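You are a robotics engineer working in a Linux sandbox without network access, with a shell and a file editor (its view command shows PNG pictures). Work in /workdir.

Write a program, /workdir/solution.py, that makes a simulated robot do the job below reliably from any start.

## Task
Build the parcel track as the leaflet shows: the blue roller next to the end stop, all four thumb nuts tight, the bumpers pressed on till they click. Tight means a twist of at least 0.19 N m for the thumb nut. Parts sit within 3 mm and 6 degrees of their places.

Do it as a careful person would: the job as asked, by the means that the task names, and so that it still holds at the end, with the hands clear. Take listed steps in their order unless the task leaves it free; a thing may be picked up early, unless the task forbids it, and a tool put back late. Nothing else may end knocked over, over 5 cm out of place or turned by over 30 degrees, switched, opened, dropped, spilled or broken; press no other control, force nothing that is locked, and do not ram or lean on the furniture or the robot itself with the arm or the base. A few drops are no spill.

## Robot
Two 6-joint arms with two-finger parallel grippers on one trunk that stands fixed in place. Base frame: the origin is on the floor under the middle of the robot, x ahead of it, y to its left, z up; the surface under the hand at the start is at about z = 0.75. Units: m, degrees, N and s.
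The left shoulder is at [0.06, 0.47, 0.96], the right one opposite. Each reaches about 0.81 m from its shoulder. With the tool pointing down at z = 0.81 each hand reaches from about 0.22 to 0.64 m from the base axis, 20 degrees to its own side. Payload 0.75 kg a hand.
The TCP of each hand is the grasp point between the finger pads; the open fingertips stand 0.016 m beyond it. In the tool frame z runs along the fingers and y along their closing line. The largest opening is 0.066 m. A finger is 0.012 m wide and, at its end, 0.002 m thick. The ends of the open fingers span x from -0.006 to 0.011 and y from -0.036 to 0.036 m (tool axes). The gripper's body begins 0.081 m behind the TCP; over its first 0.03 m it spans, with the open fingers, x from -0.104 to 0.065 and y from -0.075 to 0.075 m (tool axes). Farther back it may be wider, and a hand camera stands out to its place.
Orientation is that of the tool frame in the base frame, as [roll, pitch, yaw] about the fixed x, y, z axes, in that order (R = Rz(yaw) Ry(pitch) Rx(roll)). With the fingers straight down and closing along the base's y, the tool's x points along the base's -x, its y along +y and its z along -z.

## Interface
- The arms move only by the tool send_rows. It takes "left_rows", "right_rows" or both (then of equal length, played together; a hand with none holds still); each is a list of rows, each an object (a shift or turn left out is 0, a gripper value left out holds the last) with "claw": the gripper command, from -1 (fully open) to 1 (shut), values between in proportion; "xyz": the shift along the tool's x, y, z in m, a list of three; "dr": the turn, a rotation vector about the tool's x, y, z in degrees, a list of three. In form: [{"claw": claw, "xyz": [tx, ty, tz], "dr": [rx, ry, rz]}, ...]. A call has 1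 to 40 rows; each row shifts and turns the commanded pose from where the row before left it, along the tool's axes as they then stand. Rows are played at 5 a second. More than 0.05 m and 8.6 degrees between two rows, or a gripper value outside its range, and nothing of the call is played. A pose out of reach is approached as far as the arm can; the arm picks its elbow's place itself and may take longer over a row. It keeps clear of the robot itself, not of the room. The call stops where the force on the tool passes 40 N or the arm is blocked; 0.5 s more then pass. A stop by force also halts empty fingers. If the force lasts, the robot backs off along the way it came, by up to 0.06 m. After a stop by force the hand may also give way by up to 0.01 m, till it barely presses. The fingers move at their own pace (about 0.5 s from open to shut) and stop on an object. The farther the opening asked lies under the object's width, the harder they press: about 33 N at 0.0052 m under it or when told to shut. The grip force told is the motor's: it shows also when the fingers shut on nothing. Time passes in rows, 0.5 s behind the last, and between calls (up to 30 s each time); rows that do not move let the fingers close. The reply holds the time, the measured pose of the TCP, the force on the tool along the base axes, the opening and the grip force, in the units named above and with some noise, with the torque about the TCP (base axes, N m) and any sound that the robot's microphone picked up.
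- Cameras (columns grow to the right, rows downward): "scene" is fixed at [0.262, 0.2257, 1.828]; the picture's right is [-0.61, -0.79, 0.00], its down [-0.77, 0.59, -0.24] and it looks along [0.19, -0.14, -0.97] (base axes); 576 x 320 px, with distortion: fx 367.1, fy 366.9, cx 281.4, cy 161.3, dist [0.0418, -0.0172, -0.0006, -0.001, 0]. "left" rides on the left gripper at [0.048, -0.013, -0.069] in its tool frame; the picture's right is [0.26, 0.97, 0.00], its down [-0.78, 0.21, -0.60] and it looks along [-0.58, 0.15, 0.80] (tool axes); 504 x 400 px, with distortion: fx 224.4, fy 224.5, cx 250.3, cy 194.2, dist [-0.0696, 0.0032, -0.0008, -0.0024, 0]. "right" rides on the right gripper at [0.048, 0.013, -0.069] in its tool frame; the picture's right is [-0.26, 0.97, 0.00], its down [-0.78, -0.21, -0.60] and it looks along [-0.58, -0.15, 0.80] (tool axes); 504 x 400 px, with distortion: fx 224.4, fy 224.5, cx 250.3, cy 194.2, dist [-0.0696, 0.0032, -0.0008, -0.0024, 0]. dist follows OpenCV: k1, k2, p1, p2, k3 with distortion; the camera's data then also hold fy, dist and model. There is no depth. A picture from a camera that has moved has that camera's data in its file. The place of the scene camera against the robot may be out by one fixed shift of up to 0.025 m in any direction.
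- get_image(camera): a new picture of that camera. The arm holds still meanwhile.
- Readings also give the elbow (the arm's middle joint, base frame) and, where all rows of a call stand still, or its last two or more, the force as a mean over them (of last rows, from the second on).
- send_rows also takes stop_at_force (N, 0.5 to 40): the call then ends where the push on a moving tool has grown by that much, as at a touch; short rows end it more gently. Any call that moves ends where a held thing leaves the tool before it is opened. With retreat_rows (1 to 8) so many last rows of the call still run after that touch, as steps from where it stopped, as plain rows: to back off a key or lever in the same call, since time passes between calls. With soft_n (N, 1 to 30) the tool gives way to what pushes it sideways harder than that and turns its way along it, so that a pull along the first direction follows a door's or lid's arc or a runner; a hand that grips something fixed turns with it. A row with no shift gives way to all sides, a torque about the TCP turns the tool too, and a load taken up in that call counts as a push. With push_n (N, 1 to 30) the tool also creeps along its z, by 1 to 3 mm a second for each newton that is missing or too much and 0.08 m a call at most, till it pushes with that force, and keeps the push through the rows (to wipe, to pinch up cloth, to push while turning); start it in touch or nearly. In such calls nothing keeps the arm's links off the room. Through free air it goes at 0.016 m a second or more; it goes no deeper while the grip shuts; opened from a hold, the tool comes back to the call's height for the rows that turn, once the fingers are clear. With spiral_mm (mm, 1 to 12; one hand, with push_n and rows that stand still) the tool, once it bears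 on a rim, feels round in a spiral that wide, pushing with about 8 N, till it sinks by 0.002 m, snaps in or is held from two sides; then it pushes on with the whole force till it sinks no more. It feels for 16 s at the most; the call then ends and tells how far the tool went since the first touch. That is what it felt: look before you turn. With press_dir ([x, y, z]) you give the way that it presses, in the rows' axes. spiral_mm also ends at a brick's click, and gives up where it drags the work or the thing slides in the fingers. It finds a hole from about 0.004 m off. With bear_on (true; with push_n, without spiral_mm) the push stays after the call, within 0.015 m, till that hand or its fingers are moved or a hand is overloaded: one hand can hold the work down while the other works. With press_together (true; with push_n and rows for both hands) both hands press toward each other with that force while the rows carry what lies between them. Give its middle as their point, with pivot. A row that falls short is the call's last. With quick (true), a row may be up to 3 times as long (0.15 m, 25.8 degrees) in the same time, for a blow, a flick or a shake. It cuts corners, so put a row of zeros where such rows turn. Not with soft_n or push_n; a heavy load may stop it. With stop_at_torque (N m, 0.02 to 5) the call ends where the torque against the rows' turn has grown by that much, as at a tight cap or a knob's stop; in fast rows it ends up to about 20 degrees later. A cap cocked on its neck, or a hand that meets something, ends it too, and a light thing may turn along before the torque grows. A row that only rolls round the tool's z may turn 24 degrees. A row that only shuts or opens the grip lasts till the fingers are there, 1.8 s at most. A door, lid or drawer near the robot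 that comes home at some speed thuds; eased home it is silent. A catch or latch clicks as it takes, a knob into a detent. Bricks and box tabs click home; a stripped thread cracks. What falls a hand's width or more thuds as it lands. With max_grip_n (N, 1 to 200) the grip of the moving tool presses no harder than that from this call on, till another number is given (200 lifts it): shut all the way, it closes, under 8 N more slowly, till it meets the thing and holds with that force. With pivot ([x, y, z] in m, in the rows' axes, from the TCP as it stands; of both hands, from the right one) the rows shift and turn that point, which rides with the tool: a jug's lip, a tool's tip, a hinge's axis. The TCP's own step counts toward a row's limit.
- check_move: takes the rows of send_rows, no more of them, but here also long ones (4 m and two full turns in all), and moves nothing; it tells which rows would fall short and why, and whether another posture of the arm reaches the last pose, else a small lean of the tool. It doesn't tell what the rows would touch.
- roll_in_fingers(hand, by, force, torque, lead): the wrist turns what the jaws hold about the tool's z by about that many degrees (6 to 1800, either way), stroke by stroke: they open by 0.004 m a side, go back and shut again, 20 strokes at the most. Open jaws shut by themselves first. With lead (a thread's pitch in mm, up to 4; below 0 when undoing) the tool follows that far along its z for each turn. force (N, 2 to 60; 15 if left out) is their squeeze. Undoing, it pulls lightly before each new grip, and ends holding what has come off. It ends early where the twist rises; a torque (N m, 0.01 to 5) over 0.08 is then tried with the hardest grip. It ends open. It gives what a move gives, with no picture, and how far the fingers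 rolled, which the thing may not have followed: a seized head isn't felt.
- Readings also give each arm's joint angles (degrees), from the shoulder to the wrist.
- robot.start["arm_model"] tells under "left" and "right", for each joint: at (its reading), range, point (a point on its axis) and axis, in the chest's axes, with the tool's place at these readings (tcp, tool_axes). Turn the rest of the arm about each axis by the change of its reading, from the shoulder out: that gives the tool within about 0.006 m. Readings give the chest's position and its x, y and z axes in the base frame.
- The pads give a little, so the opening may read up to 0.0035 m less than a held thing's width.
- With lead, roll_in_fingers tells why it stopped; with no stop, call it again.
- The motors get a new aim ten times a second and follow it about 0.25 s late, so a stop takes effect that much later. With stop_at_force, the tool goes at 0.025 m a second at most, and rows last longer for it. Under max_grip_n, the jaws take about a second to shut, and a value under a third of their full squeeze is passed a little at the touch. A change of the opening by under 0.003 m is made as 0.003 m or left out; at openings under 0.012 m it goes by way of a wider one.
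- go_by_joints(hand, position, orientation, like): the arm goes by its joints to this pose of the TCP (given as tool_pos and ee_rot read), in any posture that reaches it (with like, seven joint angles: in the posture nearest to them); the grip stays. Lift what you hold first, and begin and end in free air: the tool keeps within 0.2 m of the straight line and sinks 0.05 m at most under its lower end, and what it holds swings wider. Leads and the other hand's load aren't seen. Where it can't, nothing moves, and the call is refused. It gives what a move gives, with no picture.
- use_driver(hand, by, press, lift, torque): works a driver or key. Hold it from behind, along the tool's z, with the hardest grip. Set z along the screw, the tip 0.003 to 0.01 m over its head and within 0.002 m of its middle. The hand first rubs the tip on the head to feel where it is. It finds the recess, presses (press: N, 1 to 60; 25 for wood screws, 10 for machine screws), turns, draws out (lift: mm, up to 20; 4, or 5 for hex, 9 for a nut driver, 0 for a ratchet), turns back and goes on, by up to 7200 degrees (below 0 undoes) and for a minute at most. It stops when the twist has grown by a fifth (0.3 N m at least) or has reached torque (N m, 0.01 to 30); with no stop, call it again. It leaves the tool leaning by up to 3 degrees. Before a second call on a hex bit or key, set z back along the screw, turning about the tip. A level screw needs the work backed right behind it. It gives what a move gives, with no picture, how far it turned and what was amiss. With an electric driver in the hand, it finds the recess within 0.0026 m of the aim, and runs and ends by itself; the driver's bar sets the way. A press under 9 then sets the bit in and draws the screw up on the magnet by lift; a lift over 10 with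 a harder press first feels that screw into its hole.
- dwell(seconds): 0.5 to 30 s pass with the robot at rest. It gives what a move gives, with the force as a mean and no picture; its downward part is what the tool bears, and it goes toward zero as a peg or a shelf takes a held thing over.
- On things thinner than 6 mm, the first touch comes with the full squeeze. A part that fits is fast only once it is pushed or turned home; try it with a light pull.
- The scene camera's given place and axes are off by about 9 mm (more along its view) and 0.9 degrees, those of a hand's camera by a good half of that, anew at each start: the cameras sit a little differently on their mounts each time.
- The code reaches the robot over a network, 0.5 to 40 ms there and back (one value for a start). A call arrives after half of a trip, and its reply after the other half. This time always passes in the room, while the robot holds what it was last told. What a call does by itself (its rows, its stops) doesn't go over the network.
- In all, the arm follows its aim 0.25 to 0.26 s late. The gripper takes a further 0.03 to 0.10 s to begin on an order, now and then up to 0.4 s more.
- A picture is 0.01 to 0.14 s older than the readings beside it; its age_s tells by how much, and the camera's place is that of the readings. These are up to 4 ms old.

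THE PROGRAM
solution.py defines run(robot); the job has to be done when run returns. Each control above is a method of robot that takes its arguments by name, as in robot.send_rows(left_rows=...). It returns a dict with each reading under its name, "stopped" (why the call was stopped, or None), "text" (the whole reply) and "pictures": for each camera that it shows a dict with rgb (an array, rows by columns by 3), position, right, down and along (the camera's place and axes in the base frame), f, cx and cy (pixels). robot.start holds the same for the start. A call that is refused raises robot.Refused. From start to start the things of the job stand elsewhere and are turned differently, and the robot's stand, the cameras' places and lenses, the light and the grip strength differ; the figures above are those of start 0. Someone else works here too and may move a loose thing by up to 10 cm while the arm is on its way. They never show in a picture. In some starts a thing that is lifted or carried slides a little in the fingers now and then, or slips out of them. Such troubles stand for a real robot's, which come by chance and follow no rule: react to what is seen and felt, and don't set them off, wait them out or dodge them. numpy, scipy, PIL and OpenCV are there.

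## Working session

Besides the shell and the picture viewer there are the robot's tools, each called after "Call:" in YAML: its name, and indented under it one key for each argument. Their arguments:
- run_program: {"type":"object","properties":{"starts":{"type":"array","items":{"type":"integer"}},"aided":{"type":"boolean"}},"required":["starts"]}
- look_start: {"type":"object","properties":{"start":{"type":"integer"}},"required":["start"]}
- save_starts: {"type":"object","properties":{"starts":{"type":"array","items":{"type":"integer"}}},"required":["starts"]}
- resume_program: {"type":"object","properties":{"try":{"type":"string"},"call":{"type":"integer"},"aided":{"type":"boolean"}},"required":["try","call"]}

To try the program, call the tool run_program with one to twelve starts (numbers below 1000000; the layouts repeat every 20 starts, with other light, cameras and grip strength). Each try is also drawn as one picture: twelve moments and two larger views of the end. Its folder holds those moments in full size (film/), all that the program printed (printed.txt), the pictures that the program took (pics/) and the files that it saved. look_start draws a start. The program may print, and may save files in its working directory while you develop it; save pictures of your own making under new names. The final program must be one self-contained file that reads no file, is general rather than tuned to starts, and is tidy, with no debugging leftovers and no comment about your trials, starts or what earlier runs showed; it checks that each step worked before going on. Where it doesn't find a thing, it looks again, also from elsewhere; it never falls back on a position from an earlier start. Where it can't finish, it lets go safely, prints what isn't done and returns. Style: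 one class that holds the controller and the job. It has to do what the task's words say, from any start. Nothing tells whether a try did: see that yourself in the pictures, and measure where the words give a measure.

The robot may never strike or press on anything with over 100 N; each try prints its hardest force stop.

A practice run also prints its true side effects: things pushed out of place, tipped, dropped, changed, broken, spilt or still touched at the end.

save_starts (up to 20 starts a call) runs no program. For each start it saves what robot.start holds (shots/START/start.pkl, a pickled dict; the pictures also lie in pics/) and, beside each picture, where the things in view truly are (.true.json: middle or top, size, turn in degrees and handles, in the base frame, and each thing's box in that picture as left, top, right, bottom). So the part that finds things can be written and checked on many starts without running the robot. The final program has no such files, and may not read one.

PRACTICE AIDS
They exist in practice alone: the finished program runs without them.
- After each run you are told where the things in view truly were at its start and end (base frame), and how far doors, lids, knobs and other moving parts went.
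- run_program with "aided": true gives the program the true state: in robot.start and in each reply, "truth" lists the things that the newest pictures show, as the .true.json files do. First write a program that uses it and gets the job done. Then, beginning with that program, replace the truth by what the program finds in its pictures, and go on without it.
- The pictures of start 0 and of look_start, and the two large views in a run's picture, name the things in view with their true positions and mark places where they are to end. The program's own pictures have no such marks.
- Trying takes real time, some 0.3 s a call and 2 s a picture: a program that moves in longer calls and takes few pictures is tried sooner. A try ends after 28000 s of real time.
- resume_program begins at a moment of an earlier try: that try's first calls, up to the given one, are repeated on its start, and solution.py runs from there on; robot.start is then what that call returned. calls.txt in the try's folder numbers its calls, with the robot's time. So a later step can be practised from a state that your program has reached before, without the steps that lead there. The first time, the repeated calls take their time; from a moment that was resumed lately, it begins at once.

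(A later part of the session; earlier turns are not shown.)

```bash
cd /workdir && cat src/e_core.py
```

```text
# ---------------------------------------------------------------- controller and job

SLACK = np.radians([0.1, 0.15, 0.2, 0.35, 0.3, 0.35])
SLIP, SHOVE = spread((5, 0.5, 4), (1, 8, 1)), spread((6, 6, 0.2), (0.2, 0.2, 5))
ASKEW = spread((3, 3, 7), 3)
CELL, MARGINS = 0.0015, (0.0015, 0.003, 0.006, 0.012)
MAP_CORNER, MAP_SHAPE = np.array([0.0, -0.75]), (680, 1000)


class ParcelTrack:
    """Builds the parcel track.

    One Kalman filter holds the errors of both arms and of all cameras together with the poses of the frame and
    the parts; every picture is matched against the parts' edges and refines it. The arms are driven joint by
    joint with their friction allowed for. A step that fails raises RuntimeError."""

    def __init__(self, robot):
        self.robot = robot
        self.bodies, self.cov = {}, np.zeros((0, 0))
        self.q, self.aim, self.command, self.opening, self.claw, self.mount = {}, {}, {}, {}, {}, {}
        self.bias = {hand: np.zeros((2, 6)) for hand in HANDS}
        self.held = dict.fromkeys(HANDS)
        self.heard = ""
        self.bench = bench_solids()
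        self.read(robot.start)
        for hand in HANDS:
            given = make_view(robot.start["pictures"][hand])["given"]
            self.mount[hand] = inverse(self.reading(robot.start, hand)) @ given
            self.add(hand + " base", None, shoulder(hand), spread(2, 0.3))
            self.add(hand, hand + " base", None, np.diag(np.r_[np.radians([1.5, 1.5, 1.5, 3, 2, 3.5]), SLACK] ** 2), offset=np.zeros(12))
            self.add(hand + " camera", hand, self.mount[hand], spread(4.5, 0.4))
            self.claw[hand] = -1.0
        self.add("scene camera", None, make_view(robot.start["pictures"]["scene"])["given"], spread(12, 0.8))

    # ------------------------------------------------------------ where things are

    def add(self, name, parent, T, cov, **more):
        span = slice(len(self.cov), len(self.cov) + len(cov))
        self.cov = block_diag(self.cov, cov)
        self.bodies[name] = dict(parent=parent, pose=T, span=span, **more)

    def put(self, name, parent, T, mm, degrees, axes=np.eye(3)):
        """Forget what was known of a part; it is now at T on parent, give or take so much along the axes."""
        body, P = self.bodies[name], self.where(parent)
        cov = spread(mm, degrees, P[:3, :3].T @ axes)
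        spins = KINDS[body["kind"]]["spins"]
        if spins is not None:
            axis = P[:3, :3].T @ T[:3, :3] @ spins
            keep = block_diag(np.eye(3), np.eye(3) - np.outer(axis, axis))
            cov = keep @ cov @ keep
        self.cov[body["span"]] = self.cov[:, body["span"]] = 0
        self.cov[body["span"], body["span"]] = cov
        body.update(parent=parent, pose=inverse(P) @ T)

    def locate(self, name):
        """A body's pose in the room, and how the filter's errors move it."""
        if name is None:
            return np.eye(4), np.zeros((6, len(self.cov)))
        body = self.bodies[name]
        P, G = self.locate(body["parent"])
        local, own = body["pose"], np.eye(6)
        if name in HANDS:
            local, J = chain(self.q[name] + self.offset(name))
            own = np.hstack([J, J])
        T = P @ local
        G = lever(T[:3, 3] - P[:3, 3]) @ G
        G[:, body["span"]] += block_diag(P[:3, :3], P[:3, :3]) @ own
        return T, G

    def where(self, name):
        return self.locate(name)[0]

    def offset(self, hand):
        return self.bodies[hand]["offset"].reshape(2, 6).sum(0)

    def tool_at(self, hand, q):
        return self.bodies[hand + " base"]["pose"] @ chain(q + self.offset(hand))[0]

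    def solve(self, hand, T):
        """The joint readings at which the tool truly is at T, or None."""
        q = joints_for(inverse(self.bodies[hand + " base"]["pose"]) @ T)
        if q is not None:
            q = q - self.offset(hand)
            if (q > JOINT_RANGE[0]).all() and (q < JOINT_RANGE[1]).all():
                return q

    def reach(self, hand, T, slack=0.004):
        """The joint readings for T or, where that is just out of reach, for a pose a little nearer."""
        inward = unit((shoulder(hand)[:3, 3] - T[:3, 3] + WRIST * T[:3, 2]) * (1, 1, 0))
        for shift in np.linspace(0, slack, 26):
            q = self.solve(hand, pose(shift * inward) @ T)
            if q is not None:
                return q
        raise RuntimeError(f"the {hand} arm cannot reach there")

    def parts(self, *kinds):
        return [name for name, body in self.bodies.items()
                if body.get("kind") in (kinds or KINDS) and not body.get("lost")]

    def ends(self, name):
        """The two points of a part, in its own axes, at which it meets the frame."""
        return np.outer((-1, 1), EX) * min(STUD_Y, KINDS[self.bodies[name]["kind"]]["size"][0] / 2)

    def things(self, without=()):
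        names = [name for name in ["frame"] * ("frame" in self.bodies) + self.parts() if name not in without]
        return [(self.bodies[name]["solids"], self.where(name)) for name in names]

    def gripper(self, hand):
        return finger(1, self.opening[hand]) + finger(-1, self.opening[hand]) + palm(hand)

    def jostle(self):
        """The frame stands loose, so that work on it may have moved it a little."""
        span = self.bodies["frame"]["span"]
        self.cov[span, span] += spread((0.4, 0.4, 0), (0, 0, 0.12))

    # ------------------------------------------------------------ seeing

    def picture(self, eye):
        """A new picture, with a mask over what the grippers hide."""
        view = make_view(self.robot.get_image(camera=eye)["pictures"][eye])
        if eye in HANDS:
            self.follow(eye, self.q[eye], view["given"] @ inverse(self.mount[eye]))
        view.update(name=eye + " camera", robot=np.zeros(view["rgb"].shape[:2], np.uint8),
                    grippers=[(self.gripper(hand), self.where(hand)) for hand in HANDS])
        to_camera = inverse(self.where(view["name"]))
        for solids, T in view["grippers"]:
            for solid in solids:
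                corners = carry(to_camera @ T, solid["hull"])
                if (corners[:, 2] > 0.004).all() or len(solid["hull"]) > 8:
                    pixels = project(view, corners[corners[:, 2] > 0.004])
                    if len(pixels) > 2:
                        cv2.fillConvexPoly(view["robot"], cv2.convexHull(np.clip(pixels, -9000, 9000).astype(np.int32)), 1)
        view["robot"] = cv2.dilate(view["robot"], disc(4))
        return view

    def measure(self, view, name, least=0.4, doubt=None, solids=None, others=None):
        """Match a body's edges in a picture and let the filter learn from it; tells the share that matched.

        doubt is the covariance of a slip or shove, which is believed only where it explains more edges."""
        (camera, Gc), (T, Gt), body = self.locate(view["name"]), self.locate(name), self.bodies[name]
        H, span = Gt - lever(T[:3, 3] - camera[:3, 3]) @ Gc, body["span"]
        prior = H @ self.cov @ H.T + spread(0.15, 0.05)
        view.pop("blind", None)
        if others is None:
            others = self.things([name]) + [(self.bench, self.where("frame"))] + view["grippers"]
            if body["parent"] not in HANDS:
                view["blind"] = view["robot"]
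        targets, shifted = [(solids or body["solids"], T)], False
        fit = align(view, camera, targets, others, T[:3, 3], prior)
        if doubt is not None:
            wide = prior + H[:, span] @ doubt @ H[:, span].T
            rival = align(view, camera, targets, others, T[:3, 3], wide)
            shifted = rival["share"] > fit["share"] + 0.12 and rival["count"] > fit["count"] + 6
            fit, prior = (rival, wide) if shifted else (fit, prior)
        view["fit"] = dict(fit, shifted=shifted)
        if fit["share"] < least or fit["count"] < 14:
            return 0.0
        if shifted:
            self.cov[span, span] += doubt
        gain = self.cov @ H.T @ np.linalg.inv(prior)
        after = np.linalg.inv(np.linalg.inv(prior) + fit["information"])
        self.cov -= gain @ (prior - after) @ gain.T
        self.cov = (self.cov + self.cov.T) / 2
        change = gain @ fit["twist"]
        for body in self.bodies.values():
            if "offset" in body:
                body["offset"] += change[body["span"]]
            else:
                body["pose"] = motion(change[body["span"]], body["pose"][:3, 3]) @ body["pose"]
        return fit["share"]

    def look(self, eye, *names):
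        """Take a picture and measure the frame and the named parts in it; tells whether all these parts showed."""
        view = self.picture(eye)
        self.measure(view, "frame")
        return all([self.measure(view, name, doubt=SLIP if name in self.held.values() else SHOVE) for name in names])

    # ------------------------------------------------------------ moving

    @staticmethod
    def reading(reply, hand):
        return pose(reply[hand + "_tool_pos"],
                    Rotation.from_euler("xyz", reply[hand + "_ee_rot"], degrees=True).as_matrix())

    def follow(self, hand, q, T):
        """Take over joint readings, sharpened by the finer reading T of the tool's pose."""
        tool, J = chain(q)
        weight = np.array([1 / 0.00012] * 3 + [1 / 0.0007] * 3)
        miss = difference(inverse(shoulder(hand)) @ T, tool)
        q = q + np.linalg.lstsq(np.vstack([J * weight[:, None], np.eye(6) / 0.0007]),
                                np.r_[miss * weight, np.zeros(6)], rcond=None)[0]
        if hand in self.bodies:
            body = self.bodies[hand]
            slack = slice(body["span"].start + 6, body["span"].stop)
            fade = np.exp(-np.linalg.norm(q - self.q[hand]) / np.radians(40))
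            body["offset"][6:] *= fade
            self.cov[slack] *= fade
            self.cov[:, slack] *= fade
            self.cov[slack, slack] += (1 - fade ** 2) * np.diag(SLACK ** 2)
        self.q[hand] = q

    def read(self, reply):
        for hand in HANDS:
            q = np.radians(np.delete(reply[hand + "_joint angles"], 2)) * SENSE[hand]
            self.follow(hand, q, self.reading(reply, hand))
            self.opening[hand] = reply[hand + "_opening"]
        self.last = reply
        self.heard += reply["text"].lower()

    def band(self, hand, q):
        return friction_band(q) + self.bias[hand]

    def jump(self, hand, q):
        """Go by joints, which also tells anew what the arm is commanded to."""
        aim = q - self.band(hand, q).mean(0)
        T = shoulder(hand) @ chain(aim)[0]
        self.read(self.robot.go_by_joints(
            hand=hand, position=T[:3, 3].tolist(), like=np.insert(np.degrees(aim) * SENSE[hand], 2, 0).tolist(),
            orientation=Rotation.from_matrix(T[:3, :3]).as_euler("xyz", degrees=True).tolist()))
        self.believe(hand, aim)

    def believe(self, hand, aim):
        self.aim[hand], self.command[hand] = aim, chain(aim)[0]

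    def send(self, hand, aims, claws=None, **options):
        """Play joint commands as rows, one or more for each, rounded as the robot rounds them."""
        rows, aim, T = [], self.aim[hand], self.command[hand]
        for goal, claw in zip(aims, claws or [None] * len(aims)):
            goal = np.r_[goal[:2], max(goal[2], STRAIGHTEST), goal[3:]]
            whole = difference(chain(goal)[0], chain(aim)[0])
            n = int(max(np.linalg.norm(whole[:3]) / 0.044, np.linalg.norm(whole[3:]) / 0.14)) + 1
            self.claw[hand] = float(self.claw[hand] if claw is None else claw)
            for aim in np.linspace(aim, goal, n + 1)[1:]:
                step = inverse(T) @ chain(aim)[0] if np.abs(whole).max() > 1e-9 else np.eye(4)
                xyz, dr = np.round(step[:3, 3], 4), np.round(np.degrees(rotvec(step[:3, :3])), 2)
                T = T @ motion(np.r_[xyz, np.radians(dr)])
                rows.append(dict(xyz=xyz.tolist(), dr=dr.tolist(), claw=self.claw[hand]))
        for first in range(0, len(rows), 40):
            self.read(self.robot.send_rows(**{hand + "_rows": rows[first:first + 40]}, **options))
            if self.last["stopped"]:
                self.believe(hand, self.q[hand] - self.band(hand, self.q[hand]).mean(0))
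                raise RuntimeError(f"the {hand} arm was stopped: {self.last['stopped']}")
        self.aim[hand], self.command[hand] = aim, T

    def lead(self, hand, path, start=None, aim=None):
        """Commands that drag the joints along a path against their friction, and the way each moved last."""
        at = self.q[hand] if start is None else start
        aim, way, aims = self.aim[hand] if aim is None else aim, np.zeros(6), []
        for q in path:
            moves = np.abs(q - at) > DEAD_ZONE
            turned = np.where(moves, np.sign(q - at), way)
            low, high = self.band(hand, q)
            lag = np.where(turned > 0, low, high)
            ready = np.where(turned != way, at - lag, aim)
            if len(path) > 1 and not aims and np.abs(ready - aim).max() > 0.004:
                aims.append(ready)
            at, way = np.where(moves, q, at), turned
            aim = np.where(way != 0, at - lag, aim)
            aims.append(aim)
        return aims, way

    def drive(self, hand, path, free=True, claw=None, again=True):
        """Follow a path of joint readings. In free air, a small miss tells the friction, and a large one that
        the robot has cut a command short."""
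        aims, way = self.lead(hand, path)
        self.send(hand, aims + aims[-1:], [claw] * (len(aims) + 1))
        miss = self.q[hand] - path[-1]
        if free and np.linalg.norm(chain(path[-1])[1] @ miss * (1, 1, 0.6, 0.25, 0.25, 0.25)) > 0.009:
            self.believe(hand, self.aim[hand] + miss)
            if again:
                self.drive(hand, list(np.linspace(self.q[hand], path[-1], 6)[1:]), again=False)
        elif free:
            self.bias[hand] += miss * (way != 0) * np.where(way > 0, [[0.3], [0.12]], [[0.12], [0.3]])
            self.bias[hand] = np.clip(self.bias[hand], -0.03, 0.03)

    def line(self, hand, A, B, step):
        """Joint readings along the straight way from pose A to pose B."""
        twist = difference(B, A)
        n = int(max(np.linalg.norm(twist[:3]), 0.2 * np.linalg.norm(twist[3:])) / step) + 1
        path = [self.solve(hand, motion(twist * s, A[:3, 3]) @ A) for s in np.arange(1, n) / n]
        return [q for q in path if q is not None] + [self.reach(hand, B)]

    def glide(self, hand, T, step=0.008, free=True, claw=None):
        self.drive(hand, self.line(hand, self.where(hand), T, step), free, claw)

    def miss(self, hand, T):
        """How far the fingers, or the ends of what they hold, are from where they would be with the tool at T."""
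        points, name = 0.03 * np.array([EX, -EX, EY, -EY]), self.held[hand]
        if name:
            points = carry(self.bodies[name]["pose"], self.ends(name))
        return np.linalg.norm((carry(T, points) - carry(self.where(hand), points)) * (1, 1, 0.3), axis=1).max()

    def settle(self, hand, T, tolerance=0.0012, tries=5):
        """Correct the tool's pose till it is at T."""
        for _ in range(tries):
            if self.miss(hand, T) > tolerance:
                self.glide(hand, T, 0.005)

    def pressing(self, hand, q, force, torque=(0, 0, 0)):
        """The command with which an arm that is blocked at q bears on its work with a force."""
        give = chain(q)[1].T @ np.r_[force, torque] / STIFFNESS
        low, high = self.band(hand, q)
        return q - (low + high) / 2 + (high - low) / 2 * np.clip(give / 0.003, -1, 1) + give

    def press(self, hand, newtons):
        """Bear down on what the hand is blocked by."""
        aims = list(np.linspace(self.aim[hand], self.pressing(hand, self.q[hand], -newtons * EZ), 5)[1:])
        self.send(hand, aims + aims[-1:])

    def relax(self, hand):
        """Stop bearing on anything, without moving."""
        self.send(hand, [self.pressing(hand, self.q[hand], np.zeros(3))] * 2)

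    def jaws(self, hand, opening, **options):
        claw = float(np.clip(1 - opening / 0.033, -1, 1))
        self.send(hand, [self.aim[hand]] * 3, [claw] * 3, **options)

    # ------------------------------------------------------------ keeping clear

    def relief(self, without=()):
        """Height maps of all that stands on the bench, grown by each of the margins."""
        without = [*without, *self.held.values()]
        behind = MAP_CORNER[0] + CELL * np.arange(MAP_SHAPE[0]) - self.where("frame")[0, 3]
        profile = np.interp(behind, [0.121, 0.122, 0.151, 0.153, 0.175, 0.28], [0, 0.027, 0.027, 0.105, 0.105, 0.4])
        heights = np.repeat(MAT_TOP + profile[:, None], MAP_SHAPE[1], 1).astype(np.float32)
        for solids, T in self.things(without):
            for solid in solids:
                cells = (carry(T, solid["hull"])[:, :2] - MAP_CORNER) / CELL
                (i, j), (k, m) = np.clip([cells.min(0), cells.max(0) + 2], 0, MAP_SHAPE).astype(int)
                spots = np.moveaxis(np.mgrid[i:k, j:m], 0, -1).reshape(-1, 2) * CELL + MAP_CORNER
                eye = np.r_[T[:2, 3], 100.0]
                rays = np.c_[spots - eye[:2], np.full(len(spots), RAIL_TOP - 100)] / (100 - RAIL_TOP)
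                tops = 100 - cast([([solid], T)], eye, rays)[0].reshape(k - i, m - j)
                heights[i:k, j:m] = np.maximum(heights[i:k, j:m], tops)
        return np.stack([cv2.dilate(heights, disc(round(margin / CELL))) + margin for margin in MARGINS], -1)

    @staticmethod
    def intrusion(relief, points):
        """How deep the points reach into each margin."""
        i, j = np.clip(np.round((points[:, :2] - MAP_CORNER) / CELL).astype(int), 0, np.subtract(MAP_SHAPE, 1)).T
        return np.maximum(relief[i, j] - points[:, 2:], 0).max(0)

    @staticmethod
    def fingers_skin(opening):
        one = FINGER_SKIN + (0, opening / 2, 0)
        return np.vstack([one, one * (1, -1, 1)])

    def effort(self, hand, T, relief=None, opening=0.066):
        """How awkward a tool pose is: stretched arm, strained wrist, tight space. Infinite where it won't do."""
        q = self.solve(hand, T)
        if q is None:
            return np.inf
        bend, roll, pitch, twist = np.degrees(q[2:] + self.offset(hand)[2:]) - (11.2, 0, 0, 0)
        if bend < 18 or pitch < 12 or abs(twist) > 160 or abs(roll) > 135:
            return np.inf
        cost = (max(0, 45 - bend) / 18) ** 2 + (max(0, 40 - pitch) / 15) ** 2 + (twist / 140) ** 6 + (roll / 110) ** 4
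        if relief is not None:
            tips = self.intrusion(relief, carry(T, self.fingers_skin(opening)))
            body = self.intrusion(relief, carry(T, PALM_SKIN[hand]))
            if tips[0] > 0.0005 or body[1] > 0:
                return np.inf
            cost += np.minimum(tips / 0.003, 1) @ (0, 2, 0.4, 0) + np.minimum(body / 0.005, 1) @ (0, 0, 3, 1)
        return cost

    def travel(self, hand, T, claw=None):
        """Take the tool to T over everything in between, no higher than need be."""
        goal, start, relief, name = self.reach(hand, T, 0.01), self.where(hand), self.relief(), self.held[hand]
        cloud = [self.fingers_skin(self.opening[hand])[::2], PALM_SKIN[hand]]
        if name:
            cloud.append(carry(self.bodies[name]["pose"], skin(self.bodies[name]["solids"], 0.005)))
        elif claw is not None:
            cloud.append(self.fingers_skin(0.033 * (1 - claw))[::2])
        cloud = np.vstack(cloud)

        def sweep(a, b):
            poses = [self.tool_at(hand, q) for q in np.linspace(a, b, 7)]
            size = sum(max(np.linalg.norm(d[:3]) / 0.03, np.linalg.norm(d[3:]) / 0.1)
                       for d in map(difference, poses[1:], poses))
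            n = int(1.15 * size) + 2
            return [a + (b - a) * (s - np.sin(2 * np.pi * s) / 12) for s in np.arange(1, n + 1) / n]

        for height in min(start[2, 3], T[2, 3]) + np.arange(0, 0.3, 0.012):
            first, second = (self.reach(hand, raised(A, max(0, height - A[2, 3])), 0.1) for A in (start, T))
            depth = np.array([self.intrusion(relief, carry(self.tool_at(hand, q), cloud))
                              for q in np.linspace(first, second, 2 * len(sweep(first, second)) + 1)])
            short = np.abs(second - first).max() < 0.12
            if not depth[:, 2 if short else 3].any():
                corners = [self.q[hand], first, second, goal]
                legs = [sweep(a, b) for a, b in zip(corners, corners[1:]) if np.abs(b - a).max() > 0.002]
                path = [q for leg in legs for q in leg + leg[-1:]] + [goal]
                return self.drive(hand, path, claw=claw)
        raise RuntimeError(f"the {hand} arm finds no free way")

    def home(self, hand):
        return pose((0.3, 0.56 * SIDE[hand], 0.95), turn(EZ, 15 * SIDE[hand]) @ DOWN)

    def park(self, hand):
        if np.linalg.norm(self.where(hand)[:3, 3] - self.home(hand)[:3, 3]) > 0.05:
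            self.travel(hand, self.home(hand))
```

```bash
cd /workdir && cat src/f_job.py
```

```text
    # ------------------------------------------------------------ finding things

    def find_fingers(self, hand):
        """Find out how the hand camera sits against the fingers."""
        for attempt, opening in enumerate((0.066, 0.04, 0.066, 0.05, 0.066, 0.04)):
            if attempt in (2, 4):
                self.jump(hand, self.solve(hand, self.home(hand) @ pose(rotation=turn(EY, -12 * attempt))))
            self.jaws(hand, opening)
            view = self.picture(hand)
            backdrop = [([box((-9, 9), (-9, 9), (0.3, 0.4), "table", edges=False)], self.where(hand))]
            tips = [finger(side, self.opening[hand])[0] for side in (1, -1)]
            share = self.measure(view, hand, 0.75, solids=tips, others=backdrop)
            if share and attempt % 2:
                return self.jaws(hand, 0.066)
        raise RuntimeError(f"the {hand} camera does not show its fingers")

    def gaze(self, hand, target, distance, heading, pitch):
        """The tool pose from which the hand camera looks at a point past the fingertips."""
        R = turn(EZ, heading) @ turn(EY, -pitch) @ DOWN
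        return pose(target - R @ (self.mount[hand][:3, 3] + distance * unit((-0.3, 0, 1))), R)

    def scan(self, view, solids, height, region, yaws, cell=0.002):
        camera = self.where(view["name"])
        return search(view, camera, solids, height, region, yaws, view["robot"], cell)

    def find_frame(self):
        solids = frame_solids()
        self.add("frame", None, pose((0.55, 0, RAIL_TOP)), np.zeros((6, 6)), solids=solids)
        frame = self.bodies["frame"]
        for eye in ("scene", "left", "right", "scene"):
            if eye in HANDS:
                self.jump(eye, self.solve(eye, pose((0.33, 0.15 * SIDE[eye], 1.03), DOWN)))
            view = self.picture(eye)
            if eye in HANDS:
                self.jump(eye, self.solve(eye, self.home(eye)))
                continue
            for _, T in self.scan(view, solids, RAIL_TOP, ((0.35, 0.75), (-0.25, 0.25)), range(-15, 16, 3), 0.004)[:3]:
                frame["pose"] = T
                self.cov[frame["span"], frame["span"]] = spread((15, 15, 0.2), (0.05, 0.05, 1.5))
                if self.measure(view, "frame", 0.4):
                    return view
        raise RuntimeError("the frame is nowhere to be seen")

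    def face(self, hand, target, distance, without=()):
        """Point the hand camera at something from where the arm is at ease."""
        relief = self.relief()
        poses = [self.gaze(hand, target, distance, heading, pitch)
                 for heading in range(-100, 101, 20) for pitch in range(0, 41, 10)]
        poses = [T for T in poses if all(np.linalg.norm(difference(T, U)[3:]) > 0.5 for U in without)]
        T = min(poses, key=lambda T: self.effort(hand, T, relief) + 2 * (1 + T[2, 2]))
        self.travel(hand, T, claw=-1)
        return T

    def spot(self, view, kinds=tuple(KINDS), region=None):
        """Enter the parts of these kinds that show in a picture and that are not known yet."""
        if region is None:
            region = self.where("frame")[:2, 3:] + ((-0.29, 0.11), (-0.45, 0.44))
        for kind in sorted(kinds, key=["stop", "guide", "blue", "steel", "bumper", "nut"].index):
            shape = KINDS[kind]
            if len(self.parts(kind)) == shape["count"]:
                continue
            yaws = [0] if shape["spins"] is EZ else range(0, 180, 5 if kind == "guide" else 10)
            for score, T in self.scan(view, shape["solids"], MAT_TOP + shape["size"][2] / 2, region, yaws, 0.0025):
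                spine = carry(T, np.outer(np.linspace(-0.4, 0.4, 9), EX) * shape["size"][0])
                sizes = [(0.168, 0.4, 0)] + [KINDS[self.bodies[name]["kind"]]["size"] for name in self.parts()]
                taken = any((np.abs(carry(inverse(level(U, "frame")), spine)[:, :2])
                             < np.array(size[:2]) / 2 + 0.008).all(1).any()
                            for (_, U), size in zip(self.things(), sizes))
                if score > (0.7 if shape["spins"] is EZ else 0.48) and not taken and len(self.parts(kind)) < shape["count"]:
                    self.enter(kind, T)
                    if kind != "steel" or view["name"] != "scene camera":
                        self.measure(view, self.entered)

    def enter(self, kind, T):
        name = next((name for name, body in self.bodies.items() if body.get("kind") == kind and body["lost"]),
                    f"{kind} {len(self.parts(kind)) + 1}")
        if name not in self.bodies:
            self.add(name, None, T, np.zeros((6, 6)), kind=kind, solids=KINDS[kind]["solids"])
        self.bodies[name].update(lost=False, seat=None)
        self.put(name, None, T, (7, 7, 0.3), (0.3, 0.3, 4))
        self.entered = name

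    def learn_arm(self, hand):
        """Look at the frame from several sides, which tells the arm's errors."""
        F, side, seen = self.where("frame"), SIDE[hand], 0
        for x, y, distance, heading, pitch in ((-0.03, 0.03, 0.3, -15, 10), (-0.04, 0.08, 0.2, -55, 5),
                                               (-0.02, 0.1, 0.18, 10, 35), (-0.04, 0.02, 0.17, -45, 40),
                                               (-0.06, 0.13, 0.16, -95, 25)):
            T = self.gaze(hand, carry(F, (x, side * y, 0)), distance, side * heading, pitch)
            while self.effort(hand, T) > 3 and T[0, 3] > 0.2:
                T = pose((-0.015, 0.008 * side, 0)) @ T
            if self.solve(hand, T) is not None:
                self.travel(hand, T)
                view = self.picture(hand)
                seen += bool(self.measure(view, "frame", 0.45))
        if seen < 2:
            raise RuntimeError(f"the {hand} camera cannot make out the frame")

    def prepare(self):
        for hand in HANDS:
            self.jump(hand, self.solve(hand, self.home(hand)))
        for hand in HANDS:
            self.find_fingers(hand)
        view = self.find_frame()
        for hand in HANDS[::-1]:
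            self.learn_arm(hand)
            self.park(hand)
        self.spot(self.picture("scene"))

    # ------------------------------------------------------------ picking and placing

    def grasps(self, kind, passing=False, roll=0):
        """Grasps to choose from, the easiest first; for passing a part on, only such as leave room on it."""
        offsets = dict(stop=(0, 0.025, 0.05), guide=(0, 0.025, 0.045, 0.065), nut=(0,), bumper=(0,)).get(
            kind, (0, 0.012, 0.024, 0.036))
        rises = dict(steel=(0, 0.003), blue=(0, 0.003), nut=(0, 0.003, 0.006)).get(kind, (0,))
        leans = [*range(0, 45, 5), *np.arange(45, 59, 2.5)] if KINDS[kind]["spins"] is EZ else range(0, 51, 10)
        options = [((lean / 35) ** 2 + (offset / 0.03) ** 2 + rise / 0.003,
                    raised(grasp(kind, lean, -offset - (kind == "nut") * rise / 3, r), rise))
                   for lean in leans for offset in offsets for rise in rises for r in {roll, -roll}
                   if not passing or (lean >= 20 and offset >= offsets[2])]
        return sorted(options, key=cheapest)

    def room(self, kind, G=np.eye(4)):
        """The opening with which the fingers come to a part and leave it."""
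        return self.width(kind, G) + (0.008 if KINDS[kind]["spins"] is EX else 0.011)

    @staticmethod
    def width(kind, G):
        """How wide a part is between the fingers of a grasp."""
        size = KINDS[kind]["size"]
        return size[1] if KINDS[kind]["spins"] is not None else size[1] * abs(G[1, 1]) + size[2] * abs(G[2, 1])

    def stance(self, hand, kind, T, G, relief):
        """The least awkward way for a hand with grasp G to have a part at T: its effort, and the part's pose."""
        options = []
        for S in variants(kind):
            cost = self.effort(hand, T @ S @ G) + (np.arccos(np.clip(S[2, 2], -1, 1)) / 0.4) ** 2
            if np.isfinite(cost) and self.solve(hand, T @ S @ raised(G, 0.035)) is not None:
                options.append((cost, T @ S))
        best = (np.inf, None)
        for cost, U in sorted(options, key=cheapest):
            if cost < best[0]:
                cost += self.effort(hand, U @ G, relief, self.room(kind, G)) - self.effort(hand, U @ G)
                best = min(best, (cost, U), key=cheapest)
        return best

    def plan(self, hand, name, places, **which):
        """The best grasp for having a part at all of these places: its effort, itself, and the part's first pose."""
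        kind, relief, best = self.bodies[name]["kind"], self.relief([name]), (np.inf, None, None)
        for cost, G in self.grasps(kind, **which):
            for T in places[::-1]:
                if cost < best[0]:
                    more, U = self.stance(hand, kind, T, G, relief)
                    cost += more
            if cost < best[0]:
                best = (cost, G, U)
        return best

    def lying(self, name):
        return level(self.where(name), self.bodies[name]["kind"])

    def holds(self, hand, name):
        width = self.width(self.bodies[name]["kind"], inverse(self.where(name)) @ self.where(hand))
        return width - 0.0045 < self.opening[hand] < width + 0.003

    def grip(self, hand, name, G, back):
        """From a look at a part, close in on it along back and take it with grasp G."""
        opening = self.room(self.bodies[name]["kind"], G)
        self.glide(hand, self.where(name) @ pose(0.022 * back) @ G, claw=1 - opening / 0.033)
        self.settle(hand, self.where(name) @ pose(0.022 * back) @ G, 0.0015)
        self.glide(hand, self.where(name) @ G, 0.005)
        self.settle(hand, self.where(name) @ G, 0.0012, 3)
        self.jaws(hand, 0)
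        if not self.holds(hand, name):
            self.jaws(hand, opening)
            self.glide(hand, self.where(name) @ pose(0.035 * back) @ G)
            raise RuntimeError(f"the grip on {name} failed")

    def pick(self, hand, name, G, U):
        """Pick up a part that lies at U."""
        body = self.bodies[name]
        body.update(pose=inverse(self.where(body["parent"])) @ U, rest=U)
        for _ in range(3):
            self.travel(hand, self.where(name) @ raised(G, 0.035), claw=-1)
            if not self.look(hand, name):
                raise RuntimeError(f"{name} is not where it was")
            if self.miss(hand, self.where(name) @ raised(G, 0.035)) < 0.012:
                break
        self.grip(hand, name, G, EZ)
        self.attach(hand, name)
        self.glide(hand, raised(self.where(hand), 0.03))

    def meeting(self, giver, name, grip, G):
        """Where a long part can pass from grasp grip to the other hand's grasp G: the effort, the part's pose,
        and the turn between the two hands' ideas of its axes."""
        kind, relief, best = self.bodies[name]["kind"], self.relief([name]), (np.inf, None, None)
        facing = turn(EZ, 180 * (G[0, 3] * grip[0, 3] > 0))
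        cloud = np.vstack([self.fingers_skin(0.066), self.fingers_skin(self.room(kind, G)), PALM_SKIN[other(giver)]])
        gripper = finger(1, self.width(kind, grip)) + finger(-1, self.width(kind, grip)) + palm(giver)
        spins = []
        for spin in range(-80, 81, 10) if KINDS[kind]["spins"] is EX else [0]:
            S = pose(rotation=facing @ turn(EX, spin))
            clearance = min(gap(gripper, carry(inverse(grip) @ S @ G @ pose((0, 0, -back)), cloud))
                            for back in (0, 0.02, 0.04))
            spins += [(max(0, 0.025 - clearance) / 0.005, S)] * int(clearance > 0.008)
        surface = skin(KINDS[kind]["solids"], 0.008)
        for yaw, y, height, x, roll in itertools.product((0, -20, 20), (0, -0.07, 0.07), (0.05, 0.07, 0.09),
                                                         (0.13, 0.17, 0.22), range(-50, 51, 10)):
            R = turn(EZ, yaw + 90 * SIDE[giver] * np.sign(grip[0, 3])) @ turn(EX, roll)
            H = pose((self.where("frame")[0, 3] - x, y, MAT_TOP + height), R)
            base = 15 * height + abs(yaw) / 30 + abs(y) * 7 + 3 * (H @ grip)[2, 1] ** 2
            if base < best[0] and not self.intrusion(relief, carry(H, surface)).any():
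                base += self.effort(giver, H @ grip, relief, 0.05)
                for cost, S in spins:
                    cost += base + 3 * (H @ S @ G)[2, 1] ** 2
                    if cost < best[0]:
                        best = min(best, (cost + self.effort(other(giver), H @ S @ G, relief, 0.05), H, S),
                                   key=cheapest)
        return best

    def hand_over(self, giver, taker, name, G):
        """Pass a long part from hand to hand, low over the mat; G is the taker's grasp."""
        body = self.bodies[name]
        grip = inverse(body["pose"])
        cost, H, S = self.meeting(giver, name, grip, G)
        if H is None:
            raise RuntimeError(f"the hands cannot meet to pass {name} on")
        self.travel(giver, H @ grip)
        self.look(giver, name)
        body["pose"] = body["pose"] @ S
        hover = self.where(name) @ G @ pose((0, 0, -0.04))
        self.travel(taker, pose((0, 0.07 * SIDE[taker], 0)) @ hover, claw=-1)
        self.glide(taker, hover, 0.015)
        if not self.look(taker, name):
            self.glide(taker, pose((0, 0.07 * SIDE[taker], 0)) @ hover, 0.015)
            raise RuntimeError(f"{name} does not show in the other hand")
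        self.grip(taker, name, G, -G[:3, 2])
        self.jaws(giver, self.opening[giver] + 0.018)
        self.held[giver] = None
        self.attach(taker, name)
        self.glide(giver, self.where(giver) @ pose((0, 0, -0.035)))
        self.glide(giver, pose((0, 0.07 * SIDE[giver], 0.01)) @ self.where(giver), 0.02)
        self.park(giver)

    def fetch(self, name, goal, hands=HANDS):
        """Get a part into a hand that can bring it to the goal, and tell which that is."""
        kind, here = self.bodies[name]["kind"], self.lying(name)
        direct = {hand: self.plan(hand, name, [here, goal]) for hand in hands}
        hand = min(hands, key=lambda h: direct[h][0])
        ways = [(direct[hand][0], hand, None)]
        if direct[hand][0] > 4 and KINDS[kind]["spins"] is not EZ:
            for giver, taker in (HANDS, HANDS[::-1]):
                first = self.plan(giver, name, [here], passing=True)
                for roll in (0, 43) if kind == "guide" and first[1] is not None else (0,):
                    second = self.plan(taker, name, [goal], passing=True, roll=roll)
                    cost = first[0] / 2 + second[0] + roll / 15
                    if cost < min(ways, key=cheapest)[0]:
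                        cost += self.meeting(giver, name, first[1], second[1])[0] / 3
                        ways.append((cost, taker, (giver, first, second)))
        cost, hand, passing = min(ways, key=cheapest)
        if not np.isfinite(cost):
            raise RuntimeError(f"neither hand can bring {name} to its place")
        picker, first = passing[:2] if passing else (hand, direct[hand])
        self.park(other(picker))
        self.pick(picker, name, *first[1:])
        if passing:
            self.hand_over(picker, hand, name, passing[2][1])
        return hand

    def attach(self, hand, name):
        """The fingers have shut on a part, which centres it and squares it to them."""
        tool = self.where(hand)
        local = inverse(tool) @ self.where(name)
        axis = EZ if KINDS[self.bodies[name]["kind"]]["spins"] is EZ else EX
        along = local[:3, :3] @ axis
        square = Rotation.align_vectors([along * (1, 0, 1)], [along])[0].as_matrix()
        local = pose(local[:3, 3] * (1, 0, 1), square @ local[:3, :3])
        self.put(name, hand, tool @ local, (1.2, 0.4, 1.2), (0.8, 2, 0.8), tool[:3, :3])
        self.held[hand] = name

    def release(self, hand, name, parent, T):
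        """Let go of a part that is to come to rest at T, and draw back."""
        kind, G = self.bodies[name]["kind"], inverse(self.bodies[name]["pose"])
        up = unit(np.cross(self.where(name)[:3, 0], self.where(hand)[:3, 1])) if KINDS[kind]["spins"] is not EZ else EZ
        self.relax(hand)
        self.jaws(hand, self.room(kind, G))
        self.held[hand] = None
        self.put(name, parent, T, 1.5, 1.2)
        self.glide(hand, pose(0.035 * up * np.sign(up[2])) @ self.where(hand), 0.006)

    def line_up(self, hand, name, seat, entry, U=None):
        """Bring a held part just over its seat; returns the tool's pose for a shift of the part from that seat."""
        body = self.bodies[name]
        if U is None:
            U = self.stance(hand, body["kind"], self.where("frame") @ seat, inverse(body["pose"]), self.relief())[1]
        if U is None:
            raise RuntimeError(f"the {hand} hand cannot bring {name} to its place")
        turned = inverse(self.where("frame")) @ U

        def over(height, aside=(0, 0)):
            return self.where("frame") @ pose((*aside, height)) @ turned @ inverse(body["pose"])

        self.travel(hand, over(entry + 0.016))
        for _ in range(3):
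            self.watch(hand, name)
            if self.miss(hand, over(entry + 0.005)) < 0.002:
                break
            self.glide(hand, over(entry + 0.005), 0.005)
            self.settle(hand, over(entry + 0.005))
        return over

    def watch(self, hand, name, touched=False):
        """Look how a held part sits in the fingers; a touch may have turned it in them."""
        if not self.holds(hand, name):
            raise RuntimeError(f"{name} has slipped out of the {hand} hand")
        body = self.bodies[name]
        if touched:
            swing = lever(body["pose"][:3, 3] - (0, 0, 0.011))
            self.cov[body["span"], body["span"]] += swing @ spread((0.3, 0, 0.3), (0, 2, 0)) @ swing.T
        return self.look(hand, name)

    def height_over(self, name, seat):
        """How far the higher end of a part is over its seat."""
        ends = carry(inverse(self.where("frame")) @ self.where(name), self.ends(name))
        return ends[:, 2].max() - seat[2, 3]

    def thread(self, hand, name, seat, entry, depth):
        """Start a held part into its seat. Where it lands on the rim, lift it and try a little aside."""
        over = self.line_up(hand, name, seat, entry)
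        for attempt in range(14):
            self.settle(hand, over(entry + 0.004, beside(attempt)))
            self.glide(hand, over(entry - depth - 0.004, beside(attempt)), 0.004, free=False)
            self.watch(hand, name, touched=True)
            if self.height_over(name, seat) < entry - depth:
                return over
            self.glide(hand, over(entry + 0.008), 0.005)
        raise RuntimeError(f"{name} does not go into its place")

    def misfit(self, name, seat):
        """How far the worse end of a part is from its place in a seat."""
        ends = carry(inverse(seat) @ inverse(self.where("frame")) @ self.where(name), self.ends(name))
        if KINDS[self.bodies[name]["kind"]]["spins"] is EZ:
            return np.linalg.norm(ends.mean(0))
        return np.linalg.norm(np.abs(ends) - np.abs(self.ends(name)), axis=1).max()

    def confirm(self, hand, name, seat):
        """See that a part sits in its seat, if need be from other sides too."""
        poses = []
        for attempt in range(3):
            if attempt:
                poses.append(self.face(hand, self.where(name)[:3, 3], 0.15, poses))
            view = self.picture(hand)
            self.measure(view, "frame")
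            if self.measure(view, name, 0.5, ASKEW) and self.misfit(name, seat) < 0.003:
                self.bodies[name]["seat"] = seat
                return
        raise RuntimeError(f"{name} does not sit in its place")

    def set_down(self, hand, name, next_grasp=None):
        """Lay a held part on a free spot of the mat, which suits the (hand, grasp) that is to take it next."""
        body, relief, best = self.bodies[name], self.relief(), (np.inf, None)
        kind, G = body["kind"], inverse(body["pose"])
        shape = KINDS[kind]
        footprint = skin(shape["solids"], 0.005) * (1, 1, 0) + (0, 0, 0.0125 - shape["size"][2] / 2)
        spots = [self.where("frame") @ pose((x, y, MAT_TOP - RAIL_TOP + shape["size"][2] / 2), turn(EZ, 90))
                 for x in (-0.14, -0.175, -0.21, -0.245) for y in np.arange(-0.24, 0.25, 0.04)]
        for T in [body["rest"]] if kind == "stop" else spots:
            if not self.intrusion(relief, carry(T, footprint)).any():
                cost, U = self.stance(hand, kind, T, G, relief)
                if next_grasp and cost < best[0]:
                    cost += self.stance(next_grasp[0], kind, T, next_grasp[1], relief)[0]
                best = min(best, (cost, U), key=cheapest)
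        U = best[1]
        if U is None:
            raise RuntimeError(f"there is no room to put {name} down")
        self.travel(hand, raised(U, 0.03) @ G)
        self.watch(hand, name)
        self.glide(hand, raised(U, -0.002) @ inverse(body["pose"]), 0.004, free=False)
        self.release(hand, name, None, pose(np.r_[self.where(name)[:2, 3], U[2, 3]], U[:3, :3]))
        self.look(hand, name)
```

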